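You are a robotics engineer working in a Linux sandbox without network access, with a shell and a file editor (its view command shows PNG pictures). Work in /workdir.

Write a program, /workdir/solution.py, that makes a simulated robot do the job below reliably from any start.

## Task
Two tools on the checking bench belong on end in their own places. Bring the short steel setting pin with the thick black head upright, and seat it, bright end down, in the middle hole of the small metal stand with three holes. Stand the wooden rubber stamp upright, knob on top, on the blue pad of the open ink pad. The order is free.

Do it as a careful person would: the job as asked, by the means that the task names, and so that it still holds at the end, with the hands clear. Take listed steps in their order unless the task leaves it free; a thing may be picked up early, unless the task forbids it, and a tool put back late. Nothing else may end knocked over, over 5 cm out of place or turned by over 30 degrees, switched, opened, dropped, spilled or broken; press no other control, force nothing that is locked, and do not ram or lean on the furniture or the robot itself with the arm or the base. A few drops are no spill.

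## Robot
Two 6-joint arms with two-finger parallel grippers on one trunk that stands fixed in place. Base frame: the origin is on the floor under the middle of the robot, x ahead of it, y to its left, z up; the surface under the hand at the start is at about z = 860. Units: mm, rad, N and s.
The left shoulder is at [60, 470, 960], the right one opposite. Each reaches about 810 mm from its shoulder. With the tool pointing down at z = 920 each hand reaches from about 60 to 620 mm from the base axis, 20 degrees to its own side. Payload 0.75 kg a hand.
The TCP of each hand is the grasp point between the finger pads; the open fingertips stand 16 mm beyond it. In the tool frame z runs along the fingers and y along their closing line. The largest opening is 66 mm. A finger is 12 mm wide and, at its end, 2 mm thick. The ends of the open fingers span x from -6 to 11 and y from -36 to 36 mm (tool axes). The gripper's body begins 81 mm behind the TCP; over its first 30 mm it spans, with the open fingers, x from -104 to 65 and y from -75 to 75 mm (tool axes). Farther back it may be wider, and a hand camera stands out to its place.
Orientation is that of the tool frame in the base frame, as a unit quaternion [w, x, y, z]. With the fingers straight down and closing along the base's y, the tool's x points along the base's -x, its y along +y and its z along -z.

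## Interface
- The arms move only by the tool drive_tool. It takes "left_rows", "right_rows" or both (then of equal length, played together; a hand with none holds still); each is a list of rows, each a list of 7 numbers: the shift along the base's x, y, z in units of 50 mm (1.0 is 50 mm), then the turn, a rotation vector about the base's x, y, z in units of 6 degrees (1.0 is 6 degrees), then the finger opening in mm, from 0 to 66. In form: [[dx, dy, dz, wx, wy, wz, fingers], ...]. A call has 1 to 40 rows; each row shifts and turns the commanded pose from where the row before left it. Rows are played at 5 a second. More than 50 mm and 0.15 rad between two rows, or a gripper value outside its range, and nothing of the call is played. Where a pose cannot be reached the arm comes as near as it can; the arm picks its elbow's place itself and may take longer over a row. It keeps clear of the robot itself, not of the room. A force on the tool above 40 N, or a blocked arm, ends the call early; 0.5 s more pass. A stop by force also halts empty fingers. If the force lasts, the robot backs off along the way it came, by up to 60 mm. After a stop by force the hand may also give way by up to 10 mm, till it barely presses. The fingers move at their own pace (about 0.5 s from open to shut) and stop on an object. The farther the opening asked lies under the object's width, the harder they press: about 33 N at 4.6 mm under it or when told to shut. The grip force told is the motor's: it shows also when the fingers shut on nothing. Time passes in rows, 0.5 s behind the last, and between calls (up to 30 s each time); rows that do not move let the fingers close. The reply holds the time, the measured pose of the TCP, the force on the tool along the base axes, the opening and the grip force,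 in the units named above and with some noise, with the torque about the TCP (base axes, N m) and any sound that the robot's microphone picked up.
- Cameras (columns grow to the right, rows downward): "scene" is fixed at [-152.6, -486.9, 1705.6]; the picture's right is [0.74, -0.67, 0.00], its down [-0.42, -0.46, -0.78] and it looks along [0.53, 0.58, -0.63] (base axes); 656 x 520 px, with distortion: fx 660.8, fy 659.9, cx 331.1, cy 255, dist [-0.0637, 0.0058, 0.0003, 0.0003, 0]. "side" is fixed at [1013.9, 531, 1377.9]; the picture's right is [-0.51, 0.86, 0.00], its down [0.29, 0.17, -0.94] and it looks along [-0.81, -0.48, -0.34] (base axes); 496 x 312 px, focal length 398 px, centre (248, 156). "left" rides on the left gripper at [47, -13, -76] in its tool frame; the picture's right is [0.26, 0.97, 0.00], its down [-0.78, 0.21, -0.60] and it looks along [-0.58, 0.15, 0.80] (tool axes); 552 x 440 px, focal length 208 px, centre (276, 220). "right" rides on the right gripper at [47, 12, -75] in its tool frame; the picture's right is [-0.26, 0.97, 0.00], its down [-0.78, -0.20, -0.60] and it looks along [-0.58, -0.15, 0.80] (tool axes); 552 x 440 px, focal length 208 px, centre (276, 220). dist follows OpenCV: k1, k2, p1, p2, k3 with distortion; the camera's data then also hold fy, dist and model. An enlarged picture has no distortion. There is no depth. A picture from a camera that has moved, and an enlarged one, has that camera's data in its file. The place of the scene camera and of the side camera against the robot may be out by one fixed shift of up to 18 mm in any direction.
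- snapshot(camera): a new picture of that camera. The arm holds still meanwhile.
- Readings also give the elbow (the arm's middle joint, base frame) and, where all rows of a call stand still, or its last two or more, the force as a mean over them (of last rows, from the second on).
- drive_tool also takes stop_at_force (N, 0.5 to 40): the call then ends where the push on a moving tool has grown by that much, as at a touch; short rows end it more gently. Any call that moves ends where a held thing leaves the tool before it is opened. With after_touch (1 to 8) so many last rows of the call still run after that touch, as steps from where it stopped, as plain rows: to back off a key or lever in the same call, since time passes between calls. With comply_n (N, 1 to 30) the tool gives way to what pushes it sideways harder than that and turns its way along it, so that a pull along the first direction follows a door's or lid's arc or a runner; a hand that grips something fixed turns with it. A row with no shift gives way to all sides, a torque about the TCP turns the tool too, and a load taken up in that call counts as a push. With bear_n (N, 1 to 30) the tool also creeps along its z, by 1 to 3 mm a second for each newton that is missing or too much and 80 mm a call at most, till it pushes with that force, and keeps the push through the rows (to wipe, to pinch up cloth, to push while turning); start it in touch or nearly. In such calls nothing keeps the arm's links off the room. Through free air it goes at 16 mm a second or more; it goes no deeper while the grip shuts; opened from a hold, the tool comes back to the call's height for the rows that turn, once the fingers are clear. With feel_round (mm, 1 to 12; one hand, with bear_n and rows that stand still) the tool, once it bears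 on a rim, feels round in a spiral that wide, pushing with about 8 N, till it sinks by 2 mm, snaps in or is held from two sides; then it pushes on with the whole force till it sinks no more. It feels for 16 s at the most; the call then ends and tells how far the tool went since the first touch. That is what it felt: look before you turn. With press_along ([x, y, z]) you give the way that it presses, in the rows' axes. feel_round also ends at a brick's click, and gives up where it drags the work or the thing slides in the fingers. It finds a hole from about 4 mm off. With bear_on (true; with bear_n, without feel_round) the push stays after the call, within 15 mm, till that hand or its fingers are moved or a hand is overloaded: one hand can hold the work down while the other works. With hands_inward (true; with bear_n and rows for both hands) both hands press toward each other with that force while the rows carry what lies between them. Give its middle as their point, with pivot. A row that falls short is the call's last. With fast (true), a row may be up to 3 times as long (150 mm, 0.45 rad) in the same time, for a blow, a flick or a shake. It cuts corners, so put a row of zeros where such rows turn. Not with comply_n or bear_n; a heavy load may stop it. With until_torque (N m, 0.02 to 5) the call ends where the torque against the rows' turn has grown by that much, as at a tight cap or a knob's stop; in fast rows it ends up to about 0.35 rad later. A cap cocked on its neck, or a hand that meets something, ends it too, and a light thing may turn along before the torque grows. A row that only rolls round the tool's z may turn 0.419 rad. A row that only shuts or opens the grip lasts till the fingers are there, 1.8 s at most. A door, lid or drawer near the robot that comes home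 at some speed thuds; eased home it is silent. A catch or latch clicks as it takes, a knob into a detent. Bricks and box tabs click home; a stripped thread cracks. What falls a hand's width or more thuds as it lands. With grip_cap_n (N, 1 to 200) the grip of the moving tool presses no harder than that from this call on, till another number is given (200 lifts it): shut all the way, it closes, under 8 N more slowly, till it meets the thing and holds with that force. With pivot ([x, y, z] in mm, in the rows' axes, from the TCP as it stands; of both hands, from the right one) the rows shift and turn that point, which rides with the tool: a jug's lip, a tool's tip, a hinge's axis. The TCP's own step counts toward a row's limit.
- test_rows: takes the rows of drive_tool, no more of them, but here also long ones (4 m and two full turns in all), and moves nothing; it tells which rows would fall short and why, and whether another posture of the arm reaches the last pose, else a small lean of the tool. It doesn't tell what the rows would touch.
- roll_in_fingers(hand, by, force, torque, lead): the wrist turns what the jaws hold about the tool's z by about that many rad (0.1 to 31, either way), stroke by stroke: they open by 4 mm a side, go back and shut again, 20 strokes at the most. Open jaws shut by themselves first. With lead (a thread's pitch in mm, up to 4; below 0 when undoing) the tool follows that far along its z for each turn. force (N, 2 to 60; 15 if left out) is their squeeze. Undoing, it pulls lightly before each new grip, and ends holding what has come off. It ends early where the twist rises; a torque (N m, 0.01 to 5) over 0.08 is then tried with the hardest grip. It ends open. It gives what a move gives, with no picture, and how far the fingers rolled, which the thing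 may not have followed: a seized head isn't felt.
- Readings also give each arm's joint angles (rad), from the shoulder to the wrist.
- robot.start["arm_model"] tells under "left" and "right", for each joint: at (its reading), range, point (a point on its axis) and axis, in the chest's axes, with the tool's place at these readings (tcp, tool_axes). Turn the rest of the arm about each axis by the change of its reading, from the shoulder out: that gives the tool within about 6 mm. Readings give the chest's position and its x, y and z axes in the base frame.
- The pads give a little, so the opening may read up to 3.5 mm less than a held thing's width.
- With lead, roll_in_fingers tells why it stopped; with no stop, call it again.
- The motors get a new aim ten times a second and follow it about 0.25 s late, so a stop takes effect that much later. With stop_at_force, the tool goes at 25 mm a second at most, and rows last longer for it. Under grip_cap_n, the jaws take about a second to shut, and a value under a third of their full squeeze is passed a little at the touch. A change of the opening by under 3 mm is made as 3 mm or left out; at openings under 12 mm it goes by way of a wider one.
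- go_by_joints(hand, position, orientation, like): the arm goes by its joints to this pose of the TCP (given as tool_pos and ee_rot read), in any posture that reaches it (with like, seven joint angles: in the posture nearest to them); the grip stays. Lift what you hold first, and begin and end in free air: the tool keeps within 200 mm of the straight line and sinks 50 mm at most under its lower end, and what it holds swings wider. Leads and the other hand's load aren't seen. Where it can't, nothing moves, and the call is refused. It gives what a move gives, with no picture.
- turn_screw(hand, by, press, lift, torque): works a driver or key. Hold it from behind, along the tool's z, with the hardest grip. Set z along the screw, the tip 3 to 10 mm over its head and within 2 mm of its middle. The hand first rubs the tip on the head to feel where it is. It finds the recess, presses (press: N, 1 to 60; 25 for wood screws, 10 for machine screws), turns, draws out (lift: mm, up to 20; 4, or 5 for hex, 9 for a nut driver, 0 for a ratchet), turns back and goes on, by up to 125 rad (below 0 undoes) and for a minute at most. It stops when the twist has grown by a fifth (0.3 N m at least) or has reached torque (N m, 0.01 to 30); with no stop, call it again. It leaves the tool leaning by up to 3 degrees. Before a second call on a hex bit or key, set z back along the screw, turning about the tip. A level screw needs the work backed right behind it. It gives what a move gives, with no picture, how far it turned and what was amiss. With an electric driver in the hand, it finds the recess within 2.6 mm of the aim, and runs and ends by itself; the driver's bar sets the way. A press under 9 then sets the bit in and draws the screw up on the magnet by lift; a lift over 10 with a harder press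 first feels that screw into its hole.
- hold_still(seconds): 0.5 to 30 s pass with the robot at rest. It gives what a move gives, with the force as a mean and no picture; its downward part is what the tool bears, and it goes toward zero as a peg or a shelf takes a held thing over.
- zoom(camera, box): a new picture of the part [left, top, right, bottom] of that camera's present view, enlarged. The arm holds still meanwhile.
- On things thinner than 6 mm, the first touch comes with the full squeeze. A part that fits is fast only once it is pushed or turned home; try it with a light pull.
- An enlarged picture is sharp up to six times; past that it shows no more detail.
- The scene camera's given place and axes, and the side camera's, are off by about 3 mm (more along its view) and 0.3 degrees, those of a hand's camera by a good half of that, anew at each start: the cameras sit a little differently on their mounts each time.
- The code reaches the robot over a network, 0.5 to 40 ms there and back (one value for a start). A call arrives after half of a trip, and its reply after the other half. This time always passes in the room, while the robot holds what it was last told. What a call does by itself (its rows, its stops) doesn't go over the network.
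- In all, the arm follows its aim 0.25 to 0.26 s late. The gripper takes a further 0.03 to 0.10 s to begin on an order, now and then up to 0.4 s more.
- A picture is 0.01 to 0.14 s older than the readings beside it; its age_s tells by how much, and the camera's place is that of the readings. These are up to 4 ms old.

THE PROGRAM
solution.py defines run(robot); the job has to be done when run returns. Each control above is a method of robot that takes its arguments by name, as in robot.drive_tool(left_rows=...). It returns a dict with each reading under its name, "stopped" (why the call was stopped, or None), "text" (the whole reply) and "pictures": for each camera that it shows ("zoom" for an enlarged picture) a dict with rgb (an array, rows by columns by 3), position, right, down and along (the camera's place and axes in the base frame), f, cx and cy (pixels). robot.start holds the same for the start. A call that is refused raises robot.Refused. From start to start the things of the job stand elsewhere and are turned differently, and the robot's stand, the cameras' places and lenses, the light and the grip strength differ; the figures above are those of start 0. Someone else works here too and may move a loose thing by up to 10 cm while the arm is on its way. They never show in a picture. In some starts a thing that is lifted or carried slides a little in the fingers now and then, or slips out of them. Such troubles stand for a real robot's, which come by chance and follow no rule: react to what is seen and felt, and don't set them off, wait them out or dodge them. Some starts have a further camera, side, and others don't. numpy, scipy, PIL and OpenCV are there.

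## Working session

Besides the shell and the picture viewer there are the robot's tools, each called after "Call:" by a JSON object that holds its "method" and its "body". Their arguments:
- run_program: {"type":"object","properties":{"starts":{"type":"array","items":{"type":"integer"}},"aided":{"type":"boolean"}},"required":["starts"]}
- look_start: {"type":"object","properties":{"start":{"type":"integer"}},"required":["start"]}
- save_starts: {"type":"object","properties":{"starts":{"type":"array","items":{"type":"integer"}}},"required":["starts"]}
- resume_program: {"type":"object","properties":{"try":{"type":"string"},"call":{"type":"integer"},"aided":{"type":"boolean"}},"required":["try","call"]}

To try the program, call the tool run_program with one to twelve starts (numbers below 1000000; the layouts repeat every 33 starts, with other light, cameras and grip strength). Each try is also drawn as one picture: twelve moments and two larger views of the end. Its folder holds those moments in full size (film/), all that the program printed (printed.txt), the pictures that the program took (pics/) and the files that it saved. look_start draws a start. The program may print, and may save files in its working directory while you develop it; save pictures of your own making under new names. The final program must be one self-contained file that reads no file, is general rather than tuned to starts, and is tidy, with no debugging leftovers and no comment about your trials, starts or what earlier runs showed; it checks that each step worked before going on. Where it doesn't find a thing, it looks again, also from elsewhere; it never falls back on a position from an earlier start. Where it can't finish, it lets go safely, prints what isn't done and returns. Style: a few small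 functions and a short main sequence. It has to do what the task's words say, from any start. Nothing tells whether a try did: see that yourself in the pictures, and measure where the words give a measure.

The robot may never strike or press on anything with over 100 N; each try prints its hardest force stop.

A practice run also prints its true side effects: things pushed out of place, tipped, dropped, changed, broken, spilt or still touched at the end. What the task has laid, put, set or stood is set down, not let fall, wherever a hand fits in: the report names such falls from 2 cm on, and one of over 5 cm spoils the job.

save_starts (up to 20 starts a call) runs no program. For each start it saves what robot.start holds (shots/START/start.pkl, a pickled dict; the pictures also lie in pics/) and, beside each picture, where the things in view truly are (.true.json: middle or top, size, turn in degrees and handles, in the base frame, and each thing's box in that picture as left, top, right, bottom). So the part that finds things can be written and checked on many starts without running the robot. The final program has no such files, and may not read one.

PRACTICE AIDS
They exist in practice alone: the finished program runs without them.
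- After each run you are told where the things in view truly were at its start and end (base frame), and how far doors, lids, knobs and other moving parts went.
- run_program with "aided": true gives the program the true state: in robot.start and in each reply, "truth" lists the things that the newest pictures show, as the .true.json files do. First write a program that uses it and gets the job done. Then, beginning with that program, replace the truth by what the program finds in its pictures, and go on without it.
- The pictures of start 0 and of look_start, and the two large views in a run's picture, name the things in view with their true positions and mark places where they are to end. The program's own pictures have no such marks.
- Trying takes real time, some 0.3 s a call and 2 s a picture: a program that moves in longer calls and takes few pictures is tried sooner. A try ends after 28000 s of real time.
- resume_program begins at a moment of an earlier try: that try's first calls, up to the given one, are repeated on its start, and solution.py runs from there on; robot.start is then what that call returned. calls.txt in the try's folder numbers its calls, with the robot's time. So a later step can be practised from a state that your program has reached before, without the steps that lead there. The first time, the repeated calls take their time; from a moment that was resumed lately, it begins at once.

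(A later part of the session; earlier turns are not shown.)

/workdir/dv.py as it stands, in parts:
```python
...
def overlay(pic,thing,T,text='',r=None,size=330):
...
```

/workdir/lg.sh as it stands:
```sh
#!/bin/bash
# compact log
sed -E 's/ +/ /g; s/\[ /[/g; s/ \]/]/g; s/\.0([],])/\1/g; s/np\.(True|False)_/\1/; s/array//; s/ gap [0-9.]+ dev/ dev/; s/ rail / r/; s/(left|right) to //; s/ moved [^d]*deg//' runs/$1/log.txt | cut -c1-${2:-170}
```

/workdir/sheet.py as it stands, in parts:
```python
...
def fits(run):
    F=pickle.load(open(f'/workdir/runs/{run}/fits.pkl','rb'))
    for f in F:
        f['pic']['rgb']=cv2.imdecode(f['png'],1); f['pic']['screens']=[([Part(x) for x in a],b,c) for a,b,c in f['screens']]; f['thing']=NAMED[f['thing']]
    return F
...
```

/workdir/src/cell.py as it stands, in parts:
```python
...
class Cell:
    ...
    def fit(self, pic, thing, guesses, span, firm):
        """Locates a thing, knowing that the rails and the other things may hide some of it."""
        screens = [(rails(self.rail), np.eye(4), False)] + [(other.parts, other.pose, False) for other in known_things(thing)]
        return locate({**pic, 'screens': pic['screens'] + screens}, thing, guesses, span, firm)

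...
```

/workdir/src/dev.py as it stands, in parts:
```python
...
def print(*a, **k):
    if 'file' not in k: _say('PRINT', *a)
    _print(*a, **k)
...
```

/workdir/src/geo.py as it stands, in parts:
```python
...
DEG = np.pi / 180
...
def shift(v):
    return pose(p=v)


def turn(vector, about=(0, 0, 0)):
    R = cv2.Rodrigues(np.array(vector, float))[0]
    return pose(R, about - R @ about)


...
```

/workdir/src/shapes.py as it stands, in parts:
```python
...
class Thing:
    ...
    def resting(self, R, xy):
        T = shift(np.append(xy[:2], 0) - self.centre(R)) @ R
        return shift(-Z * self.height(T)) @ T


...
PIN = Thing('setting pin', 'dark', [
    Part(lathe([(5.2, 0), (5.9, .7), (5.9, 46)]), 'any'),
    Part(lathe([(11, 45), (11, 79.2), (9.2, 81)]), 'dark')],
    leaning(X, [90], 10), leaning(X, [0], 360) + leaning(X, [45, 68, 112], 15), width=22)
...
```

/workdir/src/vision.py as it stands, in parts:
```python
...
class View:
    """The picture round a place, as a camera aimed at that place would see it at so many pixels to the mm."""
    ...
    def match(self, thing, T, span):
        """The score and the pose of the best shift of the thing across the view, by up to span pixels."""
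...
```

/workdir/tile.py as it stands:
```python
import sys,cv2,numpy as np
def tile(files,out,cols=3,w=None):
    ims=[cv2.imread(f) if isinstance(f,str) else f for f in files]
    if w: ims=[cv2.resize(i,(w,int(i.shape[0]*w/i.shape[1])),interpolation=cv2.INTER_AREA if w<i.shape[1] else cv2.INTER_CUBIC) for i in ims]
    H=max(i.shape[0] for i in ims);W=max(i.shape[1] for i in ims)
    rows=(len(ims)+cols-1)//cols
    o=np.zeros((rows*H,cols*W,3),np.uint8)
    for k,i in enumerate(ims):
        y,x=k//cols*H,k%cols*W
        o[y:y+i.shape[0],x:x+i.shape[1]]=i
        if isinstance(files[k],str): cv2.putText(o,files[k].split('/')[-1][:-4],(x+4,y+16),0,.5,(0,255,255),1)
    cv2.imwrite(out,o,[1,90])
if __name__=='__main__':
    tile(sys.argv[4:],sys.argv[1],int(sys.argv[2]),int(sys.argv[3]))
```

```bash
cd /workdir && ./lg.sh 018_start9 200 | head -90
```

```text
[1 0] RAIL 562.0
[2 0] fit#0 examine g pin q=0.30 c=[346.2 557.4 880.3] tilt 110 true [534, -69, 871] tilt 90 yaw -89.0
[3 0] fit#1 examine g pin q=0.40 c=[529.2 -92.5 882.5] tilt 113 true [534, -69, 871] tilt 90 yaw -89.0
[4 0] fit#2 examine g pin q=0.38 c=[513.5 72. 873.6] tilt 93 true [534, -69, 871] tilt 90 yaw -89.0
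[5 0] fit#3 examine g pin q=0.35 c=[528.9 25.7 869.4] tilt 89 true [534, -69, 871] tilt 90 yaw -89.0
[6 0] fit#4 examine g pin q=0.41 c=[569. -321.3 875.8] tilt 88 true [534, -69, 871] tilt 90 yaw -89.0
[7 0] fit#5 examine stamp q=0.47 c=[522.5 44.1 901.1] tilt 1 true [524, 51, 899] tilt 0 yaw 171.0
[8 0] fit#6 examine stand q=0.60 c=[478.5 -229.3 880.1] tilt 1 true [480, -220, 879] tilt 0 yaw -90.0
[9 0] fit#7 examine k pad q=0.55 c=[523.6 123.9 870.6] tilt 1 true [526, 133, 874] tilt None yaw 75.0
[10 9.4] swing [556.6 -319.5 1010.4] z [17. -0. -98.] q [0.3 0.5 1.1 -0.1 1.4 0.3] err [-2.3 -2.4 -5.6] r562.0 dev [-7. -17. 13. 17. 1. -12.]
[12 9.4] fit#8 examine g pin q=0.00 c=[591.4 -307.5 878.3] tilt 90 true [534, -69, 871] tilt 90 yaw -89.0
[13 9.4] fit#9 examine g pin q=0.10 c=[611.3 -512.4 911.7] tilt 4 true [534, -69, 871] tilt 90 yaw -89.0
[14 9.4] fit#10 examine g pin q=0.38 c=[568.6 -317.5 883.5] tilt 116 true [534, -69, 871] tilt 90 yaw -89.0
[14 9.4] RAIL 568.0
[15 9.4] fit#11 examine g pin q=0.31 c=[496.8 -277.7 901.2] tilt 4 true [534, -69, 871] tilt 90 yaw -89.0
[16 9.4] fit#12 examine g pin q=0.16 c=[572.5 -450.7 894.8] tilt 113 true [534, -69, 871] tilt 90 yaw -89.0
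[17 9.4] fit#13 examine g pin q=0.22 c=[576.1 -393.2 879.7] tilt 91 true [534, -69, 871] tilt 90 yaw -89.0
[17 9.4] CONFIRMED right setting pin False
[17 9.4] PLAN None
[17 9.4] PLAN None
[17 9.4] PRINT no hand can take the setting pin as it lies
[18 14.1] swing [554.2 -317.5 1023.1] z [17. 0. -98.] q [0.3 0.5 1.1 -0.1 1.5 0.3] err [-0.6 -3.8 -9.4] r568.0 dev [-13. 20. 38. 16. -18. -10.]
[20 14.1] fit#14 examine g pin q=0.21 c=[578.8 -293.2 881.4] tilt 114 true [534, -69, 871] tilt 90 yaw -89.0
[21 14.1] fit#15 examine g pin q=0.13 c=[614.4 -511.3 912.8] tilt 2 true [534, -69, 871] tilt 90 yaw -89.0
[22 14.1] fit#16 examine g pin q=0.41 c=[572.2 -317.3 873.2] tilt 90 true [534, -69, 871] tilt 90 yaw -89.0
[22 14.1] RAIL 566.0
[23 14.1] fit#17 examine g pin q=0.31 c=[497. -276.3 901.2] tilt 5 true [534, -69, 871] tilt 90 yaw -89.0
[24 14.1] fit#18 examine g pin q=0.13 c=[568.4 -437.9 886.9] tilt 45 true [534, -69, 871] tilt 90 yaw -89.0
[25 14.1] fit#19 examine g pin q=0.11 c=[574.4 -391.3 890.4] tilt 113 true [534, -69, 871] tilt 90 yaw -89.0
[25 14.1] CONFIRMED right setting pin False
[25 14.1] PLAN None
[25 14.1] PLAN None
[25 14.1] PRINT no hand can take the setting pin as it lies
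[26 18.7] swing [557.7 -317.3 1012.8] z [17. 0. -98.] q [0.3 0.5 1.1 -0.1 1.4 0.3] err [-1. 0.3 3.3] r566.0 dev [-11. -18. 34. 11. -5. -10.]
[28 18.7] fit#20 examine g pin q=0.20 c=[574.2 -291.1 882.7] tilt 116 true [534, -69, 871] tilt 90 yaw -89.0
[29 18.7] fit#21 examine g pin q=0.07 c=[624.1 -510.8 911.] tilt 45 true [534, -69, 871] tilt 90 yaw -89.0
[30 18.7] fit#22 examine g pin q=0.37 c=[571.1 -317.5 874.] tilt 94 true [534, -69, 871] tilt 90 yaw -89.0
[30 18.7] RAIL 566.0
[31 18.7] fit#23 examine g pin q=0.19 c=[498.2 -284.4 879.2] tilt 68 true [534, -69, 871] tilt 90 yaw -89.0
[32 18.7] fit#24 examine g pin q=0.10 c=[576.2 -446.6 876.1] tilt 89 true [534, -69, 871] tilt 90 yaw -89.0
[33 18.7] fit#25 examine g pin q=0.00 c=[582.7 -361.2 867.1] tilt 90 true [534, -69, 871] tilt 90 yaw -89.0
[33 18.7] CONFIRMED right setting pin False
[33 18.7] PLAN None
[33 18.7] PLAN None
[33 18.7] PRINT no hand can take the setting pin as it lies
[34 22.8] swing [556.6 -317.5 1013.6] z [17. -0. -98.] q [0.3 0.5 1.1 -0.1 1.4 0.3] err [1.8 2.6 2.5] r566.0 dev [-8. -12. 20. 14. -8. -13.]
[36 22.8] fit#26 examine g pin q=0.19 c=[576.5 -291.5 883.5] tilt 115 true [534, -69, 871] tilt 90 yaw -89.0
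[37 22.8] fit#27 examine g pin q=0.18 c=[627.9 -511.5 909.1] tilt 52 true [534, -69, 871] tilt 90 yaw -89.0
[38 22.8] fit#28 examine g pin q=0.38 c=[562.5 -319.8 887.6] tilt 109 true [534, -69, 871] tilt 90 yaw -89.0
[38 22.8] RAIL 564.0
[39 22.8] fit#29 examine g pin q=0.14 c=[503.9 -273.4 893.5] tilt 49 true [534, -69, 871] tilt 90 yaw -89.0
[40 22.8] fit#30 examine g pin q=0.00 c=[587.6 -85. 872.2] tilt 90 true [534, -69, 871] tilt 90 yaw -89.0
[41 22.8] fit#31 examine g pin q=0.08 c=[573.4 -447.9 876.6] tilt 88 true [534, -69, 871] tilt 90 yaw -89.0
[41 22.8] CONFIRMED right setting pin False
[41 22.8] PLAN None
[41 22.8] PLAN None
[41 22.8] PRINT no hand can take the setting pin as it lies
[42 26.7] swing [548.1 -319.8 1027.2] z [17. 0. -98.] q [0.3 0.4 1.1 -0.1 1.5 0.3] err [2.2 1.3 -0.5] r564.0 dev [-7. 17. 21. 16. -23. -12.]
[44 26.7] fit#32 examine g pin q=0.40 c=[572. -317.2 873.6] tilt 91 true [534, -69, 871] tilt 90 yaw -89.0
[44 26.7] RAIL 565.0
[45 26.7] fit#33 examine g pin q=0.39 c=[572.7 -317. 872.] tilt 90 true [534, -69, 871] tilt 90 yaw -89.0
[45 26.7] RAIL 566.0
[46 26.7] fit#34 examine g pin q=0.00 c=[581.8 -79.7 873.5] tilt 90 true [534, -69, 871] tilt 90 yaw -89.0
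[47 26.7] fit#35 examine g pin q=0.05 c=[625.7 -496.8 901.2] tilt 39 true [534, -69, 871] tilt 90 yaw -89.0
[48 26.7] fit#36 examine g pin q=0.33 c=[496.4 -275.7 900.6] tilt 5 true [534, -69, 871] tilt 90 yaw -89.0
[49 26.7] fit#37 examine g pin q=0.10 c=[561.8 -452.5 891.5] tilt 112 true [534, -69, 871] tilt 90 yaw -89.0
[49 26.7] CONFIRMED right setting pin False
[49 26.7] PLAN None
[49 26.7] PLAN None
[49 26.7] PRINT no hand can take the setting pin as it lies
[50 31.1] swing [557.5 -317.2 1013.2] z [17. 0. -98.] q [0.3 0.5 1.1 -0.1 1.4 0.3] err [-3.4 -1.6 -1.2] r566.0 dev [-8. -20. 37. 17. -7. -14.]
[52 31.1] fit#38 examine g pin q=0.23 c=[574.4 -291.6 882.1] tilt 116 true [534, -69, 871] tilt 90 yaw -89.0
[53 31.1] fit#39 examine g pin q=0.06 c=[623.6 -507. 907.8] tilt 42 true [534, -69, 871] tilt 90 yaw -89.0
[54 31.1] fit#40 examine g pin q=0.39 c=[571.3 -317.5 874.4] tilt 90 true [534, -69, 871] tilt 90 yaw -89.0
[54 31.1] RAIL 565.0
[55 31.1] fit#41 examine g pin q=0.34 c=[496.9 -276.3 901.4] tilt 5 true [534, -69, 871] tilt 90 yaw -89.0
[56 31.1] fit#42 examine g pin q=0.09 c=[569.8 -450.5 878.6] tilt 90 true [534, -69, 871] tilt 90 yaw -89.0
[57 31.1] fit#43 examine g pin q=0.00 c=[582.5 -361.7 867.9] tilt 90 true [534, -69, 871] tilt 90 yaw -89.0
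[57 31.1] CONFIRMED right setting pin False
[57 31.1] PLAN None
[57 31.1] PLAN None
[57 31.1] PRINT no hand can take the setting pin as it lies
[58 35.4] swing [556.9 -317.5 1014.] z [17. -0. -98.] q [0.3 0.5 1.1 -0.1 1.4 0.3] err [0.6 -0.9 -1.] r565.0 dev [-11. -17. 34. 16. -5. -16.]
[60 35.4] fit#44 examine g pin q=0.00 c=[591.5 -296.1 877.1] tilt 90 true [534, -69, 871] tilt 90 yaw -89.0
[61 35.4] fit#45 examine g pin q=0.08 c=[622.7 -511. 909.6] tilt 44 true [534, -69, 871] tilt 90 yaw -89.0
[62 35.4] fit#46 examine g pin q=0.32 c=[572.4 -289. 872.] tilt 93 true [534, -69, 871] tilt 90 yaw -89.0
[63 35.4] fit#47 examine g pin q=0.11 c=[504.2 -279.1 894.2] tilt 47 true [534, -69, 871] tilt 90 yaw -89.0
[64 35.4] fit#48 examine g pin q=0.27 c=[576.7 -406.5 909.] tilt 114 true [534, -69, 871] tilt 90 yaw -89.0
[65 35.4] fit#49 examine g pin q=0.10 c=[569. -437.4 885.3] tilt 44 true [534, -69, 871] tilt 90 yaw -89.0
[66 41.6] swing [300. -470. 1150.] z [0. 0. -100.] q [0. -0.3 1.6 0. 1.9 0.] err [2.2 -3.4 13.7] r565.0 dev [-27. 16. -21. 20. 6. -23.]
```

```bash
cd /workdir && cat sheet.py dv.py ed.py && ./lg.sh 018_start9 200 | sed -n 91,200p
```

```text
from dv import *
NAMED={t.name:t for t in THINGS}
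def fits(run):
    F=pickle.load(open(f'/workdir/runs/{run}/fits.pkl','rb'))
    for f in F:
        f['pic']['rgb']=cv2.imdecode(f['png'],1); f['pic']['screens']=[([Part(x) for x in a],b,c) for a,b,c in f['screens']]; f['thing']=NAMED[f['thing']]
    return F
if __name__=='__main__':
    F=fits(sys.argv[1]); sel=eval(sys.argv[2]) if len(sys.argv)>2 else range(len(F))
    sel=[i for i in sel if i<len(F)]
    cols=8 if len(sel)>20 else 5 if len(sel)>8 else 4
    tile([overlay(F[i]['pic'],F[i]['thing'],F[i]['T'],f"{i} {F[i]['who']} {F[i]['q']:.2f}",size=1600//cols) for i in sel],'v/a.jpg',cols)
import pickle,json,os,sys,time
src=''.join(open(f'/workdir/src/{n}.py').read() for n in os.environ.get('PARTS','geo shapes vision').split())
exec(src)
from tile import tile
np.set_printoptions(suppress=True,precision=2,linewidth=160)
S=sorted(int(d) for d in os.listdir('/workdir/shots'))
def start(s): return pickle.load(open(f'/workdir/shots/{s}/start.pkl','rb'))
def truth(s):
    out={}
    for c in ('scene','side','left','right'):
        f=f'/workdir/shots/{s}/pics/000_{c}.true.json'
        if os.path.exists(f):
            for t in json.load(open(f))['things']:
                if t['name']=='ink pad' and 'top' not in t: out['padbox']=t
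                else: out[t['name']]=t
    if 'pin stand' not in out: out['pin stand']={'centre':list(np.array(out['setting pin']['centre'])+(-54,-151,8)),'yaw':-90}
    return out
def tcentre(t): return np.array(t.get('centre',t.get('top')))
def overlay(pic,thing,T,text='',r=None,size=330):
    c=thing.centre(T); r=r or thing.radius*1.35
    v=View(pic,c,r,size/2/r)
    u,w=np.meshgrid(*[np.arange(-v.c,v.c+1.)]*2)
    uv=(project(pic,v.eye+np.dstack([u,w,np.full_like(u,v.f)])@v.axes.T)-.5).astype(np.float32)
    im=cv2.remap(np.ascontiguousarray(pic['rgb'][...,::-1]),uv,None,cv2.INTER_LINEAR)
    im=(255*(im/255.)**.75).astype(np.uint8)
    P,n,l,seen=v.outline(thing,T,5)
    for (a,b),s in zip(v.project(P),seen):
        if abs(a)+abs(b)<5000: cv2.circle(im,(int(a*16),int(b*16)),12,(0,0,255) if s else (255,128,0),-1,cv2.LINE_AA,4)
    cv2.putText(im,text,(3,14),0,.45,(0,255,255),1)
    return im
def sub(f,a,b):
    f='/workdir/src/'+f+'.py'; s=open(f).read(); assert s.count(a)==1,(f,a,s.count(a)); open(f,'w').write(s.replace(a,b))
def between(f,a,b,new):
    f='/workdir/src/'+f+'.py'; s=open(f).read(); assert s.count(a)==1,(f,a,s.count(a)); i=s.index(a); j=s.index(b,i+1) if b else len(s); open(f,'w').write(s[:i]+new+s[j:])
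[68 41.6] fit#50 examine g pin q=0.41 c=[530.7 -86.7 874.] tilt 90 true [534, -69, 871] tilt 90 yaw -89.0
[69 41.6] fit#51 examine g pin q=0.39 c=[517.8 22.4 876.1] tilt 118 true [534, -69, 871] tilt 90 yaw -89.0
[70 41.6] fit#52 examine g pin q=0.47 c=[509.1 71.7 871.3] tilt 88 true [534, -69, 871] tilt 90 yaw -89.0
[71 48.9] swing [470.8 72.1 1005.8] z [34. 0. -94.] q [-0.9 0.6 0.8 0.3 1.4 -0.9] err [-0.8 1.7 -13.9] r565.0 dev [1. 1. 14. 3. 7. 2.]
[73 48.9] fit#53 examine g pin q=0.28 c=[506.5 78.6 883.] tilt 111 true [534, -69, 871] tilt 90 yaw -89.0
[74 48.9] fit#54 examine g pin q=0.48 c=[535.9 -68. 883.6] tilt 71 true [534, -69, 871] tilt 90 yaw -89.0
[74 48.9] RAIL None
[75 56.1] swing [300. 470. 1150.] z [0. 0. -100.] q [0. -0.3 1.6 0. 1.9 0.] err [2.1 -0.3 3.8] r565.0 dev [-3. 16. -6. 3. -3. -5.]
[76 61.8] swing [474.6 -68. 1009.8] z [50. -0. -87.] q [0.9 0.6 1. -0.4 1.3 1.] err [-12.7 2.7 -16.8] r565.0 dev [-3. -21. 44. 7. -9. -6.]
[78 61.8] fit#55 examine g pin q=0.71 c=[536.1 -64.7 874.2] tilt 92 true [534, -69, 871] tilt 90 yaw -89.0
[78 61.8] RAIL 559.0
[78 61.8] CONFIRMED right setting pin False
[78 61.8] PLAN ('right', 55)
[79 63.7] grip right 52 -> 52.1
[80 70.2] swing [479.6 -65.7 922.5] z [61. 1. -80.] q [0.9 0.6 1.3 -0.6 0.9 -1.9] err [2.3 2.8 1.7] r559.0 dev [-1. 2. -14. 19. 34. -10.]
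[81 70.2] fit#56 track g pin q=0.70 c=[533.9 -63.2 870.2] tilt 94 true [534, -69, 871] tilt 90 yaw -89.0
[82 72.4] move [494.9 -63.9 893.7] err [-4.3 0.6 -12.5] 2.0deg F [2.2 3.4 4.8] dev [6. 2. -21. 29. 48. -24.]
[83 72.4] fit#57 track g pin q=0.68 c=[531.4 -64.3 873.] tilt 91 true [534, -69, 871] tilt 90 yaw -89.0
[84 73.9] move [503.5 -65. 884.7] err [-6.9 3.8 -7.9] 1.2deg F [-19.3 -15.3 7.3] dev [20. -14. 0. 16. 42. -15.]
[85 73.9] fit#58 track g pin q=0.72 c=[531.6 -64.3 873.2] tilt 91 true [534, -69, 871] tilt 90 yaw -89.0
[86 75.2] move [508.3 -64.9 878.1] err [-3.1 4.7 -1.9] 1.0deg F [-16.3 -12.3 6.8] dev [27. -20. 5. 21. 35. -23.]
[87 75.2] fit#59 track g pin q=0.72 c=[531.6 -64.5 873.] tilt 91 true [534, -69, 871] tilt 90 yaw -89.0
[88 76.2] move [508.4 -65.1 878.] err [4. -2.5 -1.7] 0.6deg F [-14.9 -14.2 1.2] dev [17. -3. -1. 25. 31. -22.]
[89 76.2] fit#60 track g pin q=0.67 c=[531.3 -64.6 873.1] tilt 90 true [534, -69, 871] tilt 90 yaw -89.0
[90 77.4] move [508.2 -65.3 878.5] err [6. -5.8 -1.2] 1.0deg F [-9.5 -11.8 -3.1] dev [4. 18. 1. 16. 32. -12.]
[91 77.4] fit#61 track g pin q=0.60 c=[531.1 -64.4 873.2] tilt 90 true [534, -69, 871] tilt 90 yaw -89.0
[92 78.7] move [508. -65.3 878.6] err [3.5 -1.1 -0.5] 0.5deg F [8.2 10. -1.] dev [1. 26. -13. 6. 41. -9.]
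[93 78.7] fit#62 track g pin q=0.67 c=[531. -64.3 872.2] tilt 90 true [534, -69, 871] tilt 90 yaw -89.0
[94 80.2] grip right 0 -> 21.1
[95 82.3] move [473.3 -65.3 883.5] err [0.2 -1.2 -5.8] 0.7deg F [13.7 18.1 -2.5] dev [-2. 37. -16. 16. 40. -15.]
[96 84.6] move [473.5 -66.5 922.7] err [-2.9 -1.1 -9.1] 1.2deg F [-0.5 -2.1 -10.9] dev [-1. 46. 2. 20. 32. -17.]
[97 84.6] fit#63 track_load g pin q=0.66 c=[491. -67.1 908.2] tilt 90 true [493, -71, 905] tilt 89 yaw -88.0
[97 84.6] HELD True [-4.6 0.1 4.1] axis [-83. -1. -56.] gap 21.1
[98 92.1] swing [399. -208. 993.7] z [62. -17. -77.] q [0.9 0.1 1.9 -0.8 1.1 1.5] err [1.3 3.6 9.8] r559.0 dev [0. 17. 7. 1. -7. -6.]
[100 92.1] fit#64 examine stand q=0.64 c=[481.6 -214.1 882.4] tilt 1 true [480, -220, 879] tilt 0 yaw -90.0
[101 92.1] fit#65 track_load g pin q=0.62 c=[402.1 -204. 983.4] tilt 15 true [403, -209, 980] tilt 15 yaw 66.0
[101 92.1] HELD True [-4.7 0.1 4.] axis [-83. -0. -56.] gap 21.1
[102 95] swing [474.5 -214.4 984.6] z [84. -0. -55.] q [0.8 0.1 2. -1.3 0.7 1.7] err [-2.4 -2.6 10.] r559.0 dev [-1. -20. 12. 5. -8. -1.]
[103 95] fit#66 track_load g pin q=0.67 c=[480. -216.5 974.5] tilt 2 true [483, -222, 972] tilt 2 yaw 79.0
[103 95] HELD True [-3.7 0.1 4.9] axis [-83. -0. -56.] gap 21.1
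[103 95] fit#67 track stand q=0.41 c=[479.1 -213.8 880.7] tilt 1 true [480, -220, 879] tilt 0 yaw -90.0
[103 95] SIGHT (([-1.2, -2.2, 60.4]), True)
[104 97.7] move [472.4 -214.7 977.4] err [-0.6 -1.8 -3.3] 0.3deg F [2.6 1.7 5.6] dev [-4. -18. 13. -6. -6. 5.]
[105 97.7] fit#68 track_load g pin q=0.61 c=[478.6 -216.3 954.2] tilt 1 true [482, -222, 951] tilt 1 yaw 80.0
[105 97.7] HELD True [-3.6 0.1 4.9] axis [-84. -0. -54.] gap 21.1
[105 97.7] fit#69 track stand q=0.64 c=[477. -213.2 882.] tilt 1 true [480, -220, 879] tilt 0 yaw -90.0
[105 97.7] SIGHT (([-2.3, -0.9, 38.8]), True)
[106 99.8] move [471.4 -214.7 968.] err [-1.9 -0.5 -3.8] 0.8deg F [1.1 3.8 5.7] dev [-3. -18. 11. 7. -6. -10.]
[107 99.8] fit#70 track_load g pin q=0.63 c=[477. -215. 944.2] tilt 0 true [480, -221, 941] tilt 1 yaw 80.0
[107 99.8] HELD True [-3.7 0.1 4.9] axis [-83. 0. -56.] gap 21.1
[107 99.8] fit#71 track stand q=0.66 c=[477.1 -213.4 881.7] tilt 1 true [480, -220, 879] tilt 0 yaw -90.0
[107 99.8] SIGHT (([-0.9, 0.2, 29.]), True)
[108 101.4] move [471. -215. 960.8] err [-1.9 0. -2.7] 0.5deg F [-0.9 2.6 5.5] dev [0. -20. 14. 1. -9. -7.]
[109 101.4] fit#72 track_load g pin q=0.60 c=[476. -214.6 937.9] tilt 1 true [479, -220, 935] tilt 0 yaw 81.0
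[109 101.4] HELD True [-3.8 0.1 4.9] axis [-83. 0. -55.] gap 21.1
[109 101.4] fit#73 track stand q=0.66 c=[476.7 -213.6 881.5] tilt 1 true [480, -220, 879] tilt 0 yaw -90.0
[109 101.4] SIGHT (([-0.2, 1.1, 22.9]), True)
[110 103.3] move [470.4 -215. 954.5] err [-1.6 -0.9 -2.1] 0.5deg F [2.3 1.9 4.6] dev [-3. -23. 13. 11. -16. -15.]
[111 103.3] fit#74 track_load g pin q=0.58 c=[476.8 -215.2 932.3] tilt 2 true [479, -221, 930] tilt 0 yaw 81.0
[111 103.3] HELD True [-4. 0.1 4.9] axis [-81. 1. -59.] gap 21.1
[111 103.3] fit#75 track stand q=0.67 c=[476.8 -213.4 881.2] tilt 1 true [480, -220, 879] tilt 0 yaw -90.0
[111 103.3] SIGHT (([-1.2, -1.3, 17.7]), True)
[112 105.3] move [470.3 -214.6 940.8] err [-0.9 -1.8 -1.8] 0.3deg F [-5.1 -3.5 1.9] dev [0. -23. 24. -13. -8. 7.]
[113 106.2] move [469.4 -216.4 936.] err [0.3 -0.5 -0.8] 0.3deg F [1.5 1.6 5.1] dev [-1. -22. 19. -18. -9. 17.]
[114 107.1] move [469.4 -216.4 932.2] err [0.8 -0.1 2.9] 0.4deg F [1.1 2. 7.2] dev [-4. -29. 16. -15. -11. 6.]
[115 108] move [469.4 -216.4 932.1] err [0.8 -0.2 2.9] 0.4deg F [-0.1 -1.9 8.5] dev [-5. -34. 16. -23. -13. 9.]
[116 108.9] move [469.4 -216.4 932.] err [1. 0.4 2.7] 0.6deg F [0.9 1. 9.3] dev [-5. -36. 15. -33. -9. 13.]
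[117 109.7] EASE
[117 109.7] TOUCH True
[118 109.7] fit#76 track_load g pin q=0.56 c=[476.9 -215.5 915.1] tilt 2 true [480, -221, 913] tilt 1 yaw 81.0
[118 109.7] HELD True [-3.6 0. 4.8] axis [-84. 0. -55.] gap 21.1
[118 109.7] fit#77 track stand q=0.69 c=[476.5 -213.9 881.5] tilt 1 true [479, -220, 879] tilt 0 yaw -90.0
[118 109.7] SIGHT (([-1. , 0.8, 0.1]), True)
[119 111.5] grip right 66 -> 65.9
[120 114.4] move [425.7 -217.8 976.6] err [0.4 0.2 2.] 0.3deg F [10.4 11. -2.7] dev [-5. 7. 9. -1. -17. -5.]
[121 116.5] swing [394.2 -213.9 1020.2] z [64. 0. -77.] q [0.9 -0.1 1.9 -0.7 0.9 1.2] err [-3. -2.3 -2.6] r559.0 dev [-4. 7. 24. 5. -9. -14.]
[122 116.5] fit#78 track stand q=0.65 c=[480.7 -214.2 883.2] tilt 2 true [479, -220, 879] tilt 0 yaw -90.0
[122 116.5] fit#79 track g pin q=0.57 c=[482. -215.4 915.2] tilt 2 true [480, -221, 912] tilt 0 yaw 81.0
[122 116.5] CONFIRMED right setting pin True
[123 121.4] swing [300. -470. 1150.] z [0. 0. -100.] q [0. -0.3 1.6 0. 1.9 0.] err [0.1 -0.6 6.2] r559.0 dev [-11. 20. -6. 9. 11. -4.]
[124 127.2] swing [461.8 45.7 1025.6] z [50. 0. -87.] q [-1. 0.6 0.9 0.4 1.4 -1.] err [-1.9 0.8 -15.5] r559.0 dev [-4. -6. 30. 7. -6. -2.]
[126 127.2] fit#80 examine stamp q=0.51 c=[525.1 44.1 899.4] tilt 2 true [524, 51, 899] tilt 0 yaw 171.0
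[126 127.2] RAIL 559.0
[126 127.2] CONFIRMED left rubber stamp False
[126 127.2] PLAN ('left', 30)
[127 129.8] grip left 62 -> 61.9
[128 132.8] swing [502.7 70.3 972.3] z [35. -41. -84.] q [-0.7 0.5 1.3 -0.1 0.8 0.2] err [2.2 -2.8 -7.4] r559.0 dev [-4. 38. 9. -1. -3. -1.]
[129 132.8] fit#81 track stamp q=0.43 c=[524. 43.8 900.] tilt 6 true [524, 51, 899] tilt 0 yaw 171.0
[130 134.9] move [515.1 60.8 947.2] err [0. 0.5 2.7] 0.7deg F [-13.6 9.2 -0.6] dev [-6. -6. 29. 3. -13. -2.]
[131 134.9] fit#82 track stamp q=0.46 c=[523.3 44.9 900.8] tilt 6 true [524, 51, 899] tilt 0 yaw 171.0
[132 136.7] move [519.6 54.2 933.8] err [0.3 1.5 -0.] 0.1deg F [-15.1 12.4 -0.2] dev [-2. -9. 36. 0. -18. 2.]
[133 136.7] fit#83 track stamp q=0.46 c=[523.5 45.2 900.8] tilt 6 true [524, 51, 899] tilt 0 yaw 171.0
[134 138.4] move [522.2 50.9 927.2] err [0.8 0.1 0.2] 0.3deg F [-15.2 12.6 -1.2] dev [0. -9. 36. -3. -21. 3.]
[135 138.4] fit#84 track stamp q=0.46 c=[523.2 45.3 901.2] tilt 6 true [524, 51, 899] tilt 0 yaw 171.0
[136 140] grip left 0 -> 29.4
[137 141.5] move [503.5 49.9 933.9] err [2.2 -1.3 -3.6] 0.6deg F [18.9 -14.2 -1.4] dev [-1. 41. 8. 5. -4. -3.]
[138 144.4] move [505.7 48.6 975.3] err [-2.2 0.7 0.3] 0.3deg F [-1.5 0.9 -9.1] dev [-1. 35. 24. -4. -8. 6.]
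[139 144.4] fit#85 track_load stamp q=0.46 c=[503.9 44.6 944.2] tilt 4 true [504, 51, 943] tilt 4 yaw 170.0
[139 144.4] HELD True [3.2 -2.1 9.4] axis [-47. -11. -87.] gap 29.4
[140 149.3] swing [429. 169.8 993.8] z [43. 25. -87.] q [-0.9 0.3 1.4 0.5 1.3 -1.5] err [0.5 -1.9 6.1] r559.0 dev [-4. 39. 2. 2. -1. -4.]
[142 149.3] fit#86 examine k pad q=0.63 c=[531.6 130.8 871.] tilt 3 true [526, 133, 874] tilt None yaw 75.0
[142 149.3] RAIL 566.0
[143 149.3] fit#87 track_load stamp q=0.40 c=[431. 169.2 968.8] tilt 4 true [428, 174, 970] tilt 10 yaw -109.0
[143 149.3] HELD True [3.5 -2. 8.8] axis [-49. -8. -87.] gap 29.4
[144 152.1] swing [522.1 130.5 993.] z [48. 19. -86.] q [-0.8 0.6 0.9 0.5 1.4 -1.5] err [-2.6 1.7 0.2] r566.0 dev [-7. 2. 19. 6. 1. -6.]
[145 152.1] fit#88 track_load stamp q=0.42 c=[523.1 130.1 963.] tilt 2 true [519, 134, 963] tilt 4 yaw -104.0
[145 152.1] HELD True [3.7 -2.2 7.8] axis [-48. -9. -87.] gap 29.4
[145 152.1] fit#89 track k pad q=0.42 c=[531.9 125.5 865.1] tilt 3 true [526, 133, 874] tilt None yaw 75.0
[145 152.1] SIGHT (([6. , 2.5, 52.3]), True)
[146 155.5] move [522.4 126.9 966.2] err [0.1 -0.7 0.4] 0.4deg F [-6.1 4.1 1.] dev [-9. 6. 3. 9. 8. -8.]
```

```bash
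cd /workdir && export OMP_NUM_THREADS=1 && python3 sheet.py 018_start9 "[0,1,2,3,4,10,16,11]" && ls runs/018_start9 runs/018_start9/pics | head -30
```

```text
runs/018_start9:
calls.txt
film
film.png
fits.pkl
log.txt
pics
plays.pkl
printed.txt
solution.py

runs/018_start9/pics:
000_left.json
000_left.png
000_right.json
000_right.png
000_scene.json
000_scene.png
000_side.json
000_side.png
001_scene.json
001_scene.png
002_zoom.json
002_zoom.png
003_zoom.json
003_zoom.png
004_zoom.json
004_zoom.png
005_zoom.json
005_zoom.png
```

View /workdir/v/a.jpg

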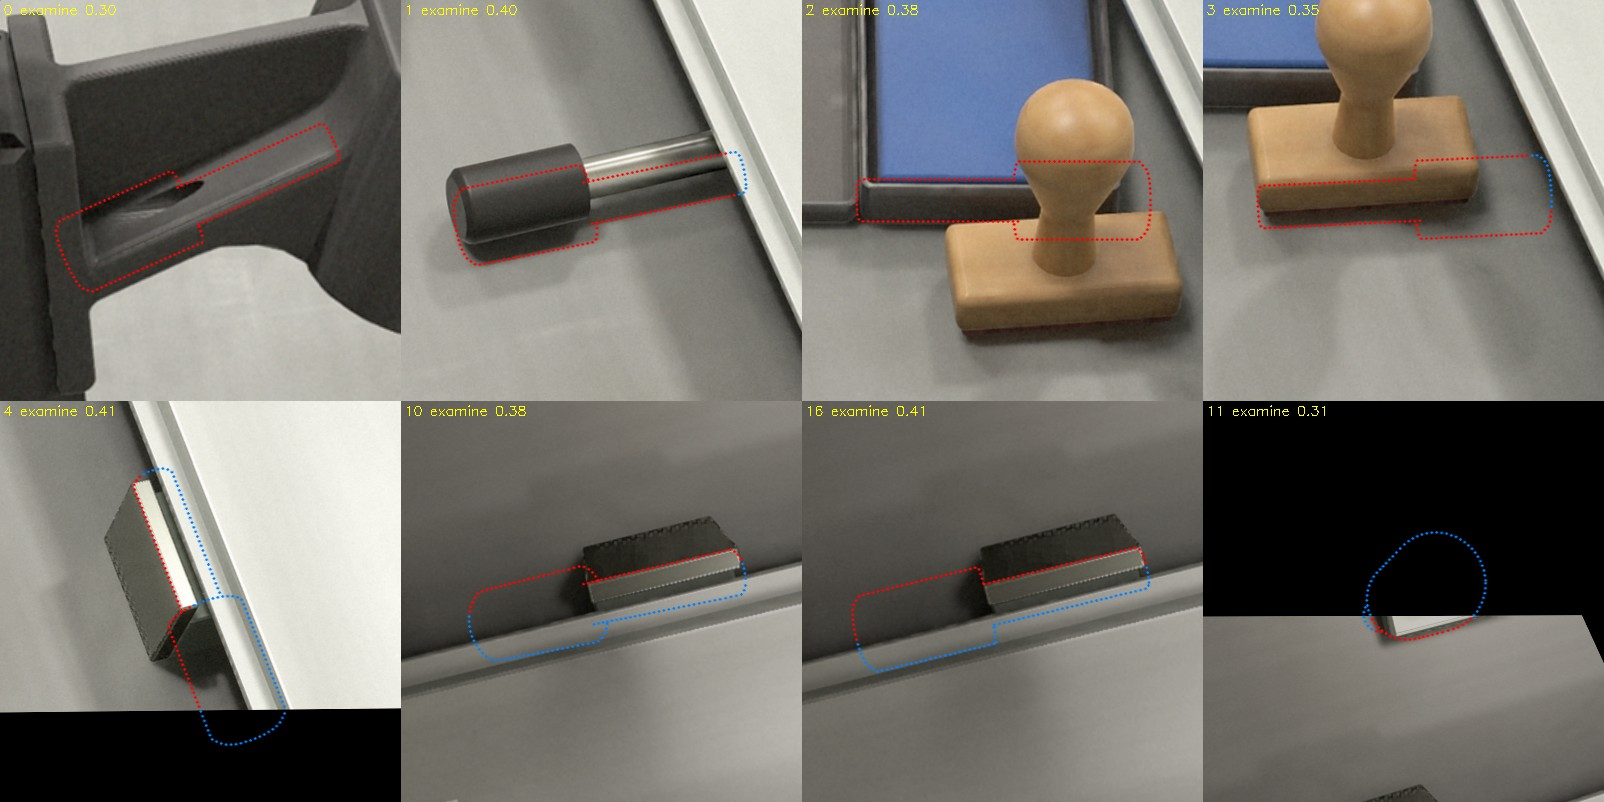

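View /workdir/runs/018_start9/pics/001_scene.png

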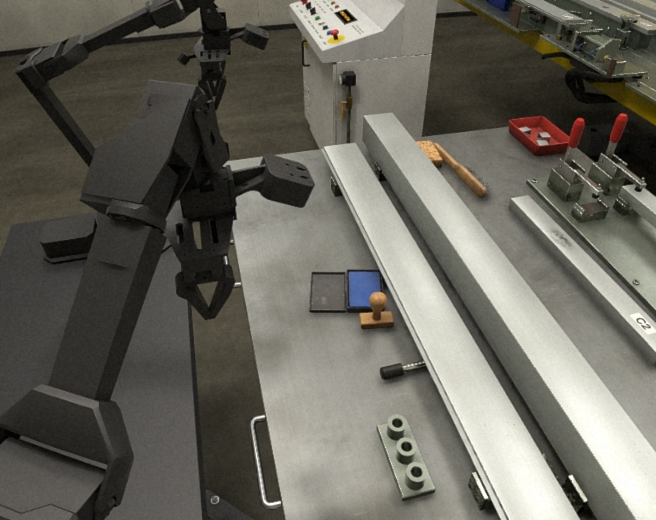

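```bash
cd /workdir && export OMP_NUM_THREADS=1 && cat > t16.py <<'E'
from sheet import *
F=fits('018_start9'); f=F[1]; pic=f['pic']; G=f['guesses']
centre=np.mean([PIN.centre(T) for T in G],0); print('spot',centre)
coarse,fine=(View(pic,centre,1.15*PIN.radius+30,s) for s in (1,2.5))
r=sorted(((*coarse.match(PIN,T,30),T) for T in G),key=lambda e:-e[0])
ims=[]
for s,T,g in r[:12]:
    q,T2=fine.fit(PIN,T,g,f['firm'])
    print(round(s,3),PIN.centre(T),T[:3,2],'->',round(q,2),PIN.centre(T2),T2[:3,2])
T=PIN.resting(turn(Y*-90*DEG),(532,-76)); 
for d in (0,3,-3):
    q,T2=fine.fit(PIN,shift(Y*d)@T,T,f['firm']); print(q,PIN.centre(T2),T2[:3,2]); print(coarse.match(PIN,T2,2)[0])
    ims.append(overlay(pic,PIN,T2,size=500))
tile(ims,'v/a.jpg',3)
E
python3 t16.py
```

```text
spot [512.   -84.   881.04]
0.795 [530.54 -87.64 874.6 ] [-1.  0.  0.] -> 0.38 [530.84 -86.37 873.51] [-1.    0.01 -0.  ]
0.77 [529.92 -94.13 883.55] [-0.9   0.24 -0.37] -> 0.4 [529.22 -92.56 882.53] [-0.88  0.27 -0.39]
0.767 [524.45 -91.48 879.27] [-0.9  -0.24  0.37] -> 0.36 [524.42 -89.37 878.01] [-0.87 -0.27  0.41]
0.759 [529.99 -85.79 875.72] [-0.98 -0.17  0.  ] -> 0.28 [530.35 -84.49 875.03] [-0.98 -0.18  0.  ]
0.719 [526.73 -90.56 884.99] [-0.8   0.46 -0.37] -> 0.31 [527.58 -88.84 882.78] [-0.79  0.44 -0.42]
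0.712 [530.18 -85.02 876.33] [-0.98  0.17  0.  ] -> 0.36 [530.52 -83.97 876.43] [-0.99  0.1   0.05]
0.702 [522.2  -88.22 880.81] [-0.8  -0.46  0.37] -> 0.24 [522.04 -87.55 880.11] [-0.78 -0.46  0.42]
0.695 [510.2  -95.11 883.93] [-0.5  -0.5   0.71] -> 0.28 [509.58 -95.67 884.17] [-0.48 -0.51  0.71]
0.659 [530.9  -90.27 872.88] [ 1. -0.  0.] -> 0.31 [530.51 -90.92 873.89] [1.   0.05 0.02]
0.652 [525.59 -91.02 879.97] [-0.93  0.    0.37] -> 0.25 [525.52 -88.01 876.98] [-0.91 -0.04  0.42]
0.635 [528.81 -90.42 885.78] [-0.93  0.   -0.37] -> 0.29 [527.97 -90.   885.87] [-0.94  0.03 -0.33]
0.625 [529.99 -85.79 875.72] [-0.94 -0.34  0.  ] -> 0.23 [528.82 -85.29 874.2 ] [-0.94 -0.33  0.03]
0.5879752659138853 [532.15 -78.04 873.47] [-1.   -0.02 -0.  ]Traceback (most recent call last):
  File "/workdir/t16.py", line 12, in <module>
    q,T2=fine.fit(PIN,shift(Y*d)@T,T,f['firm']); print(q,PIN.centre(T2),T2[:3,2]); print(coarse.match(PIN,T2,2)[0])
                                                                                         ~~~~~~~~~~~~^^^^^^^^^^
  File "<string>", line 312, in match
ValueError: operands could not be broadcast together with shapes (5,5) (61,61) (5,5) 
```

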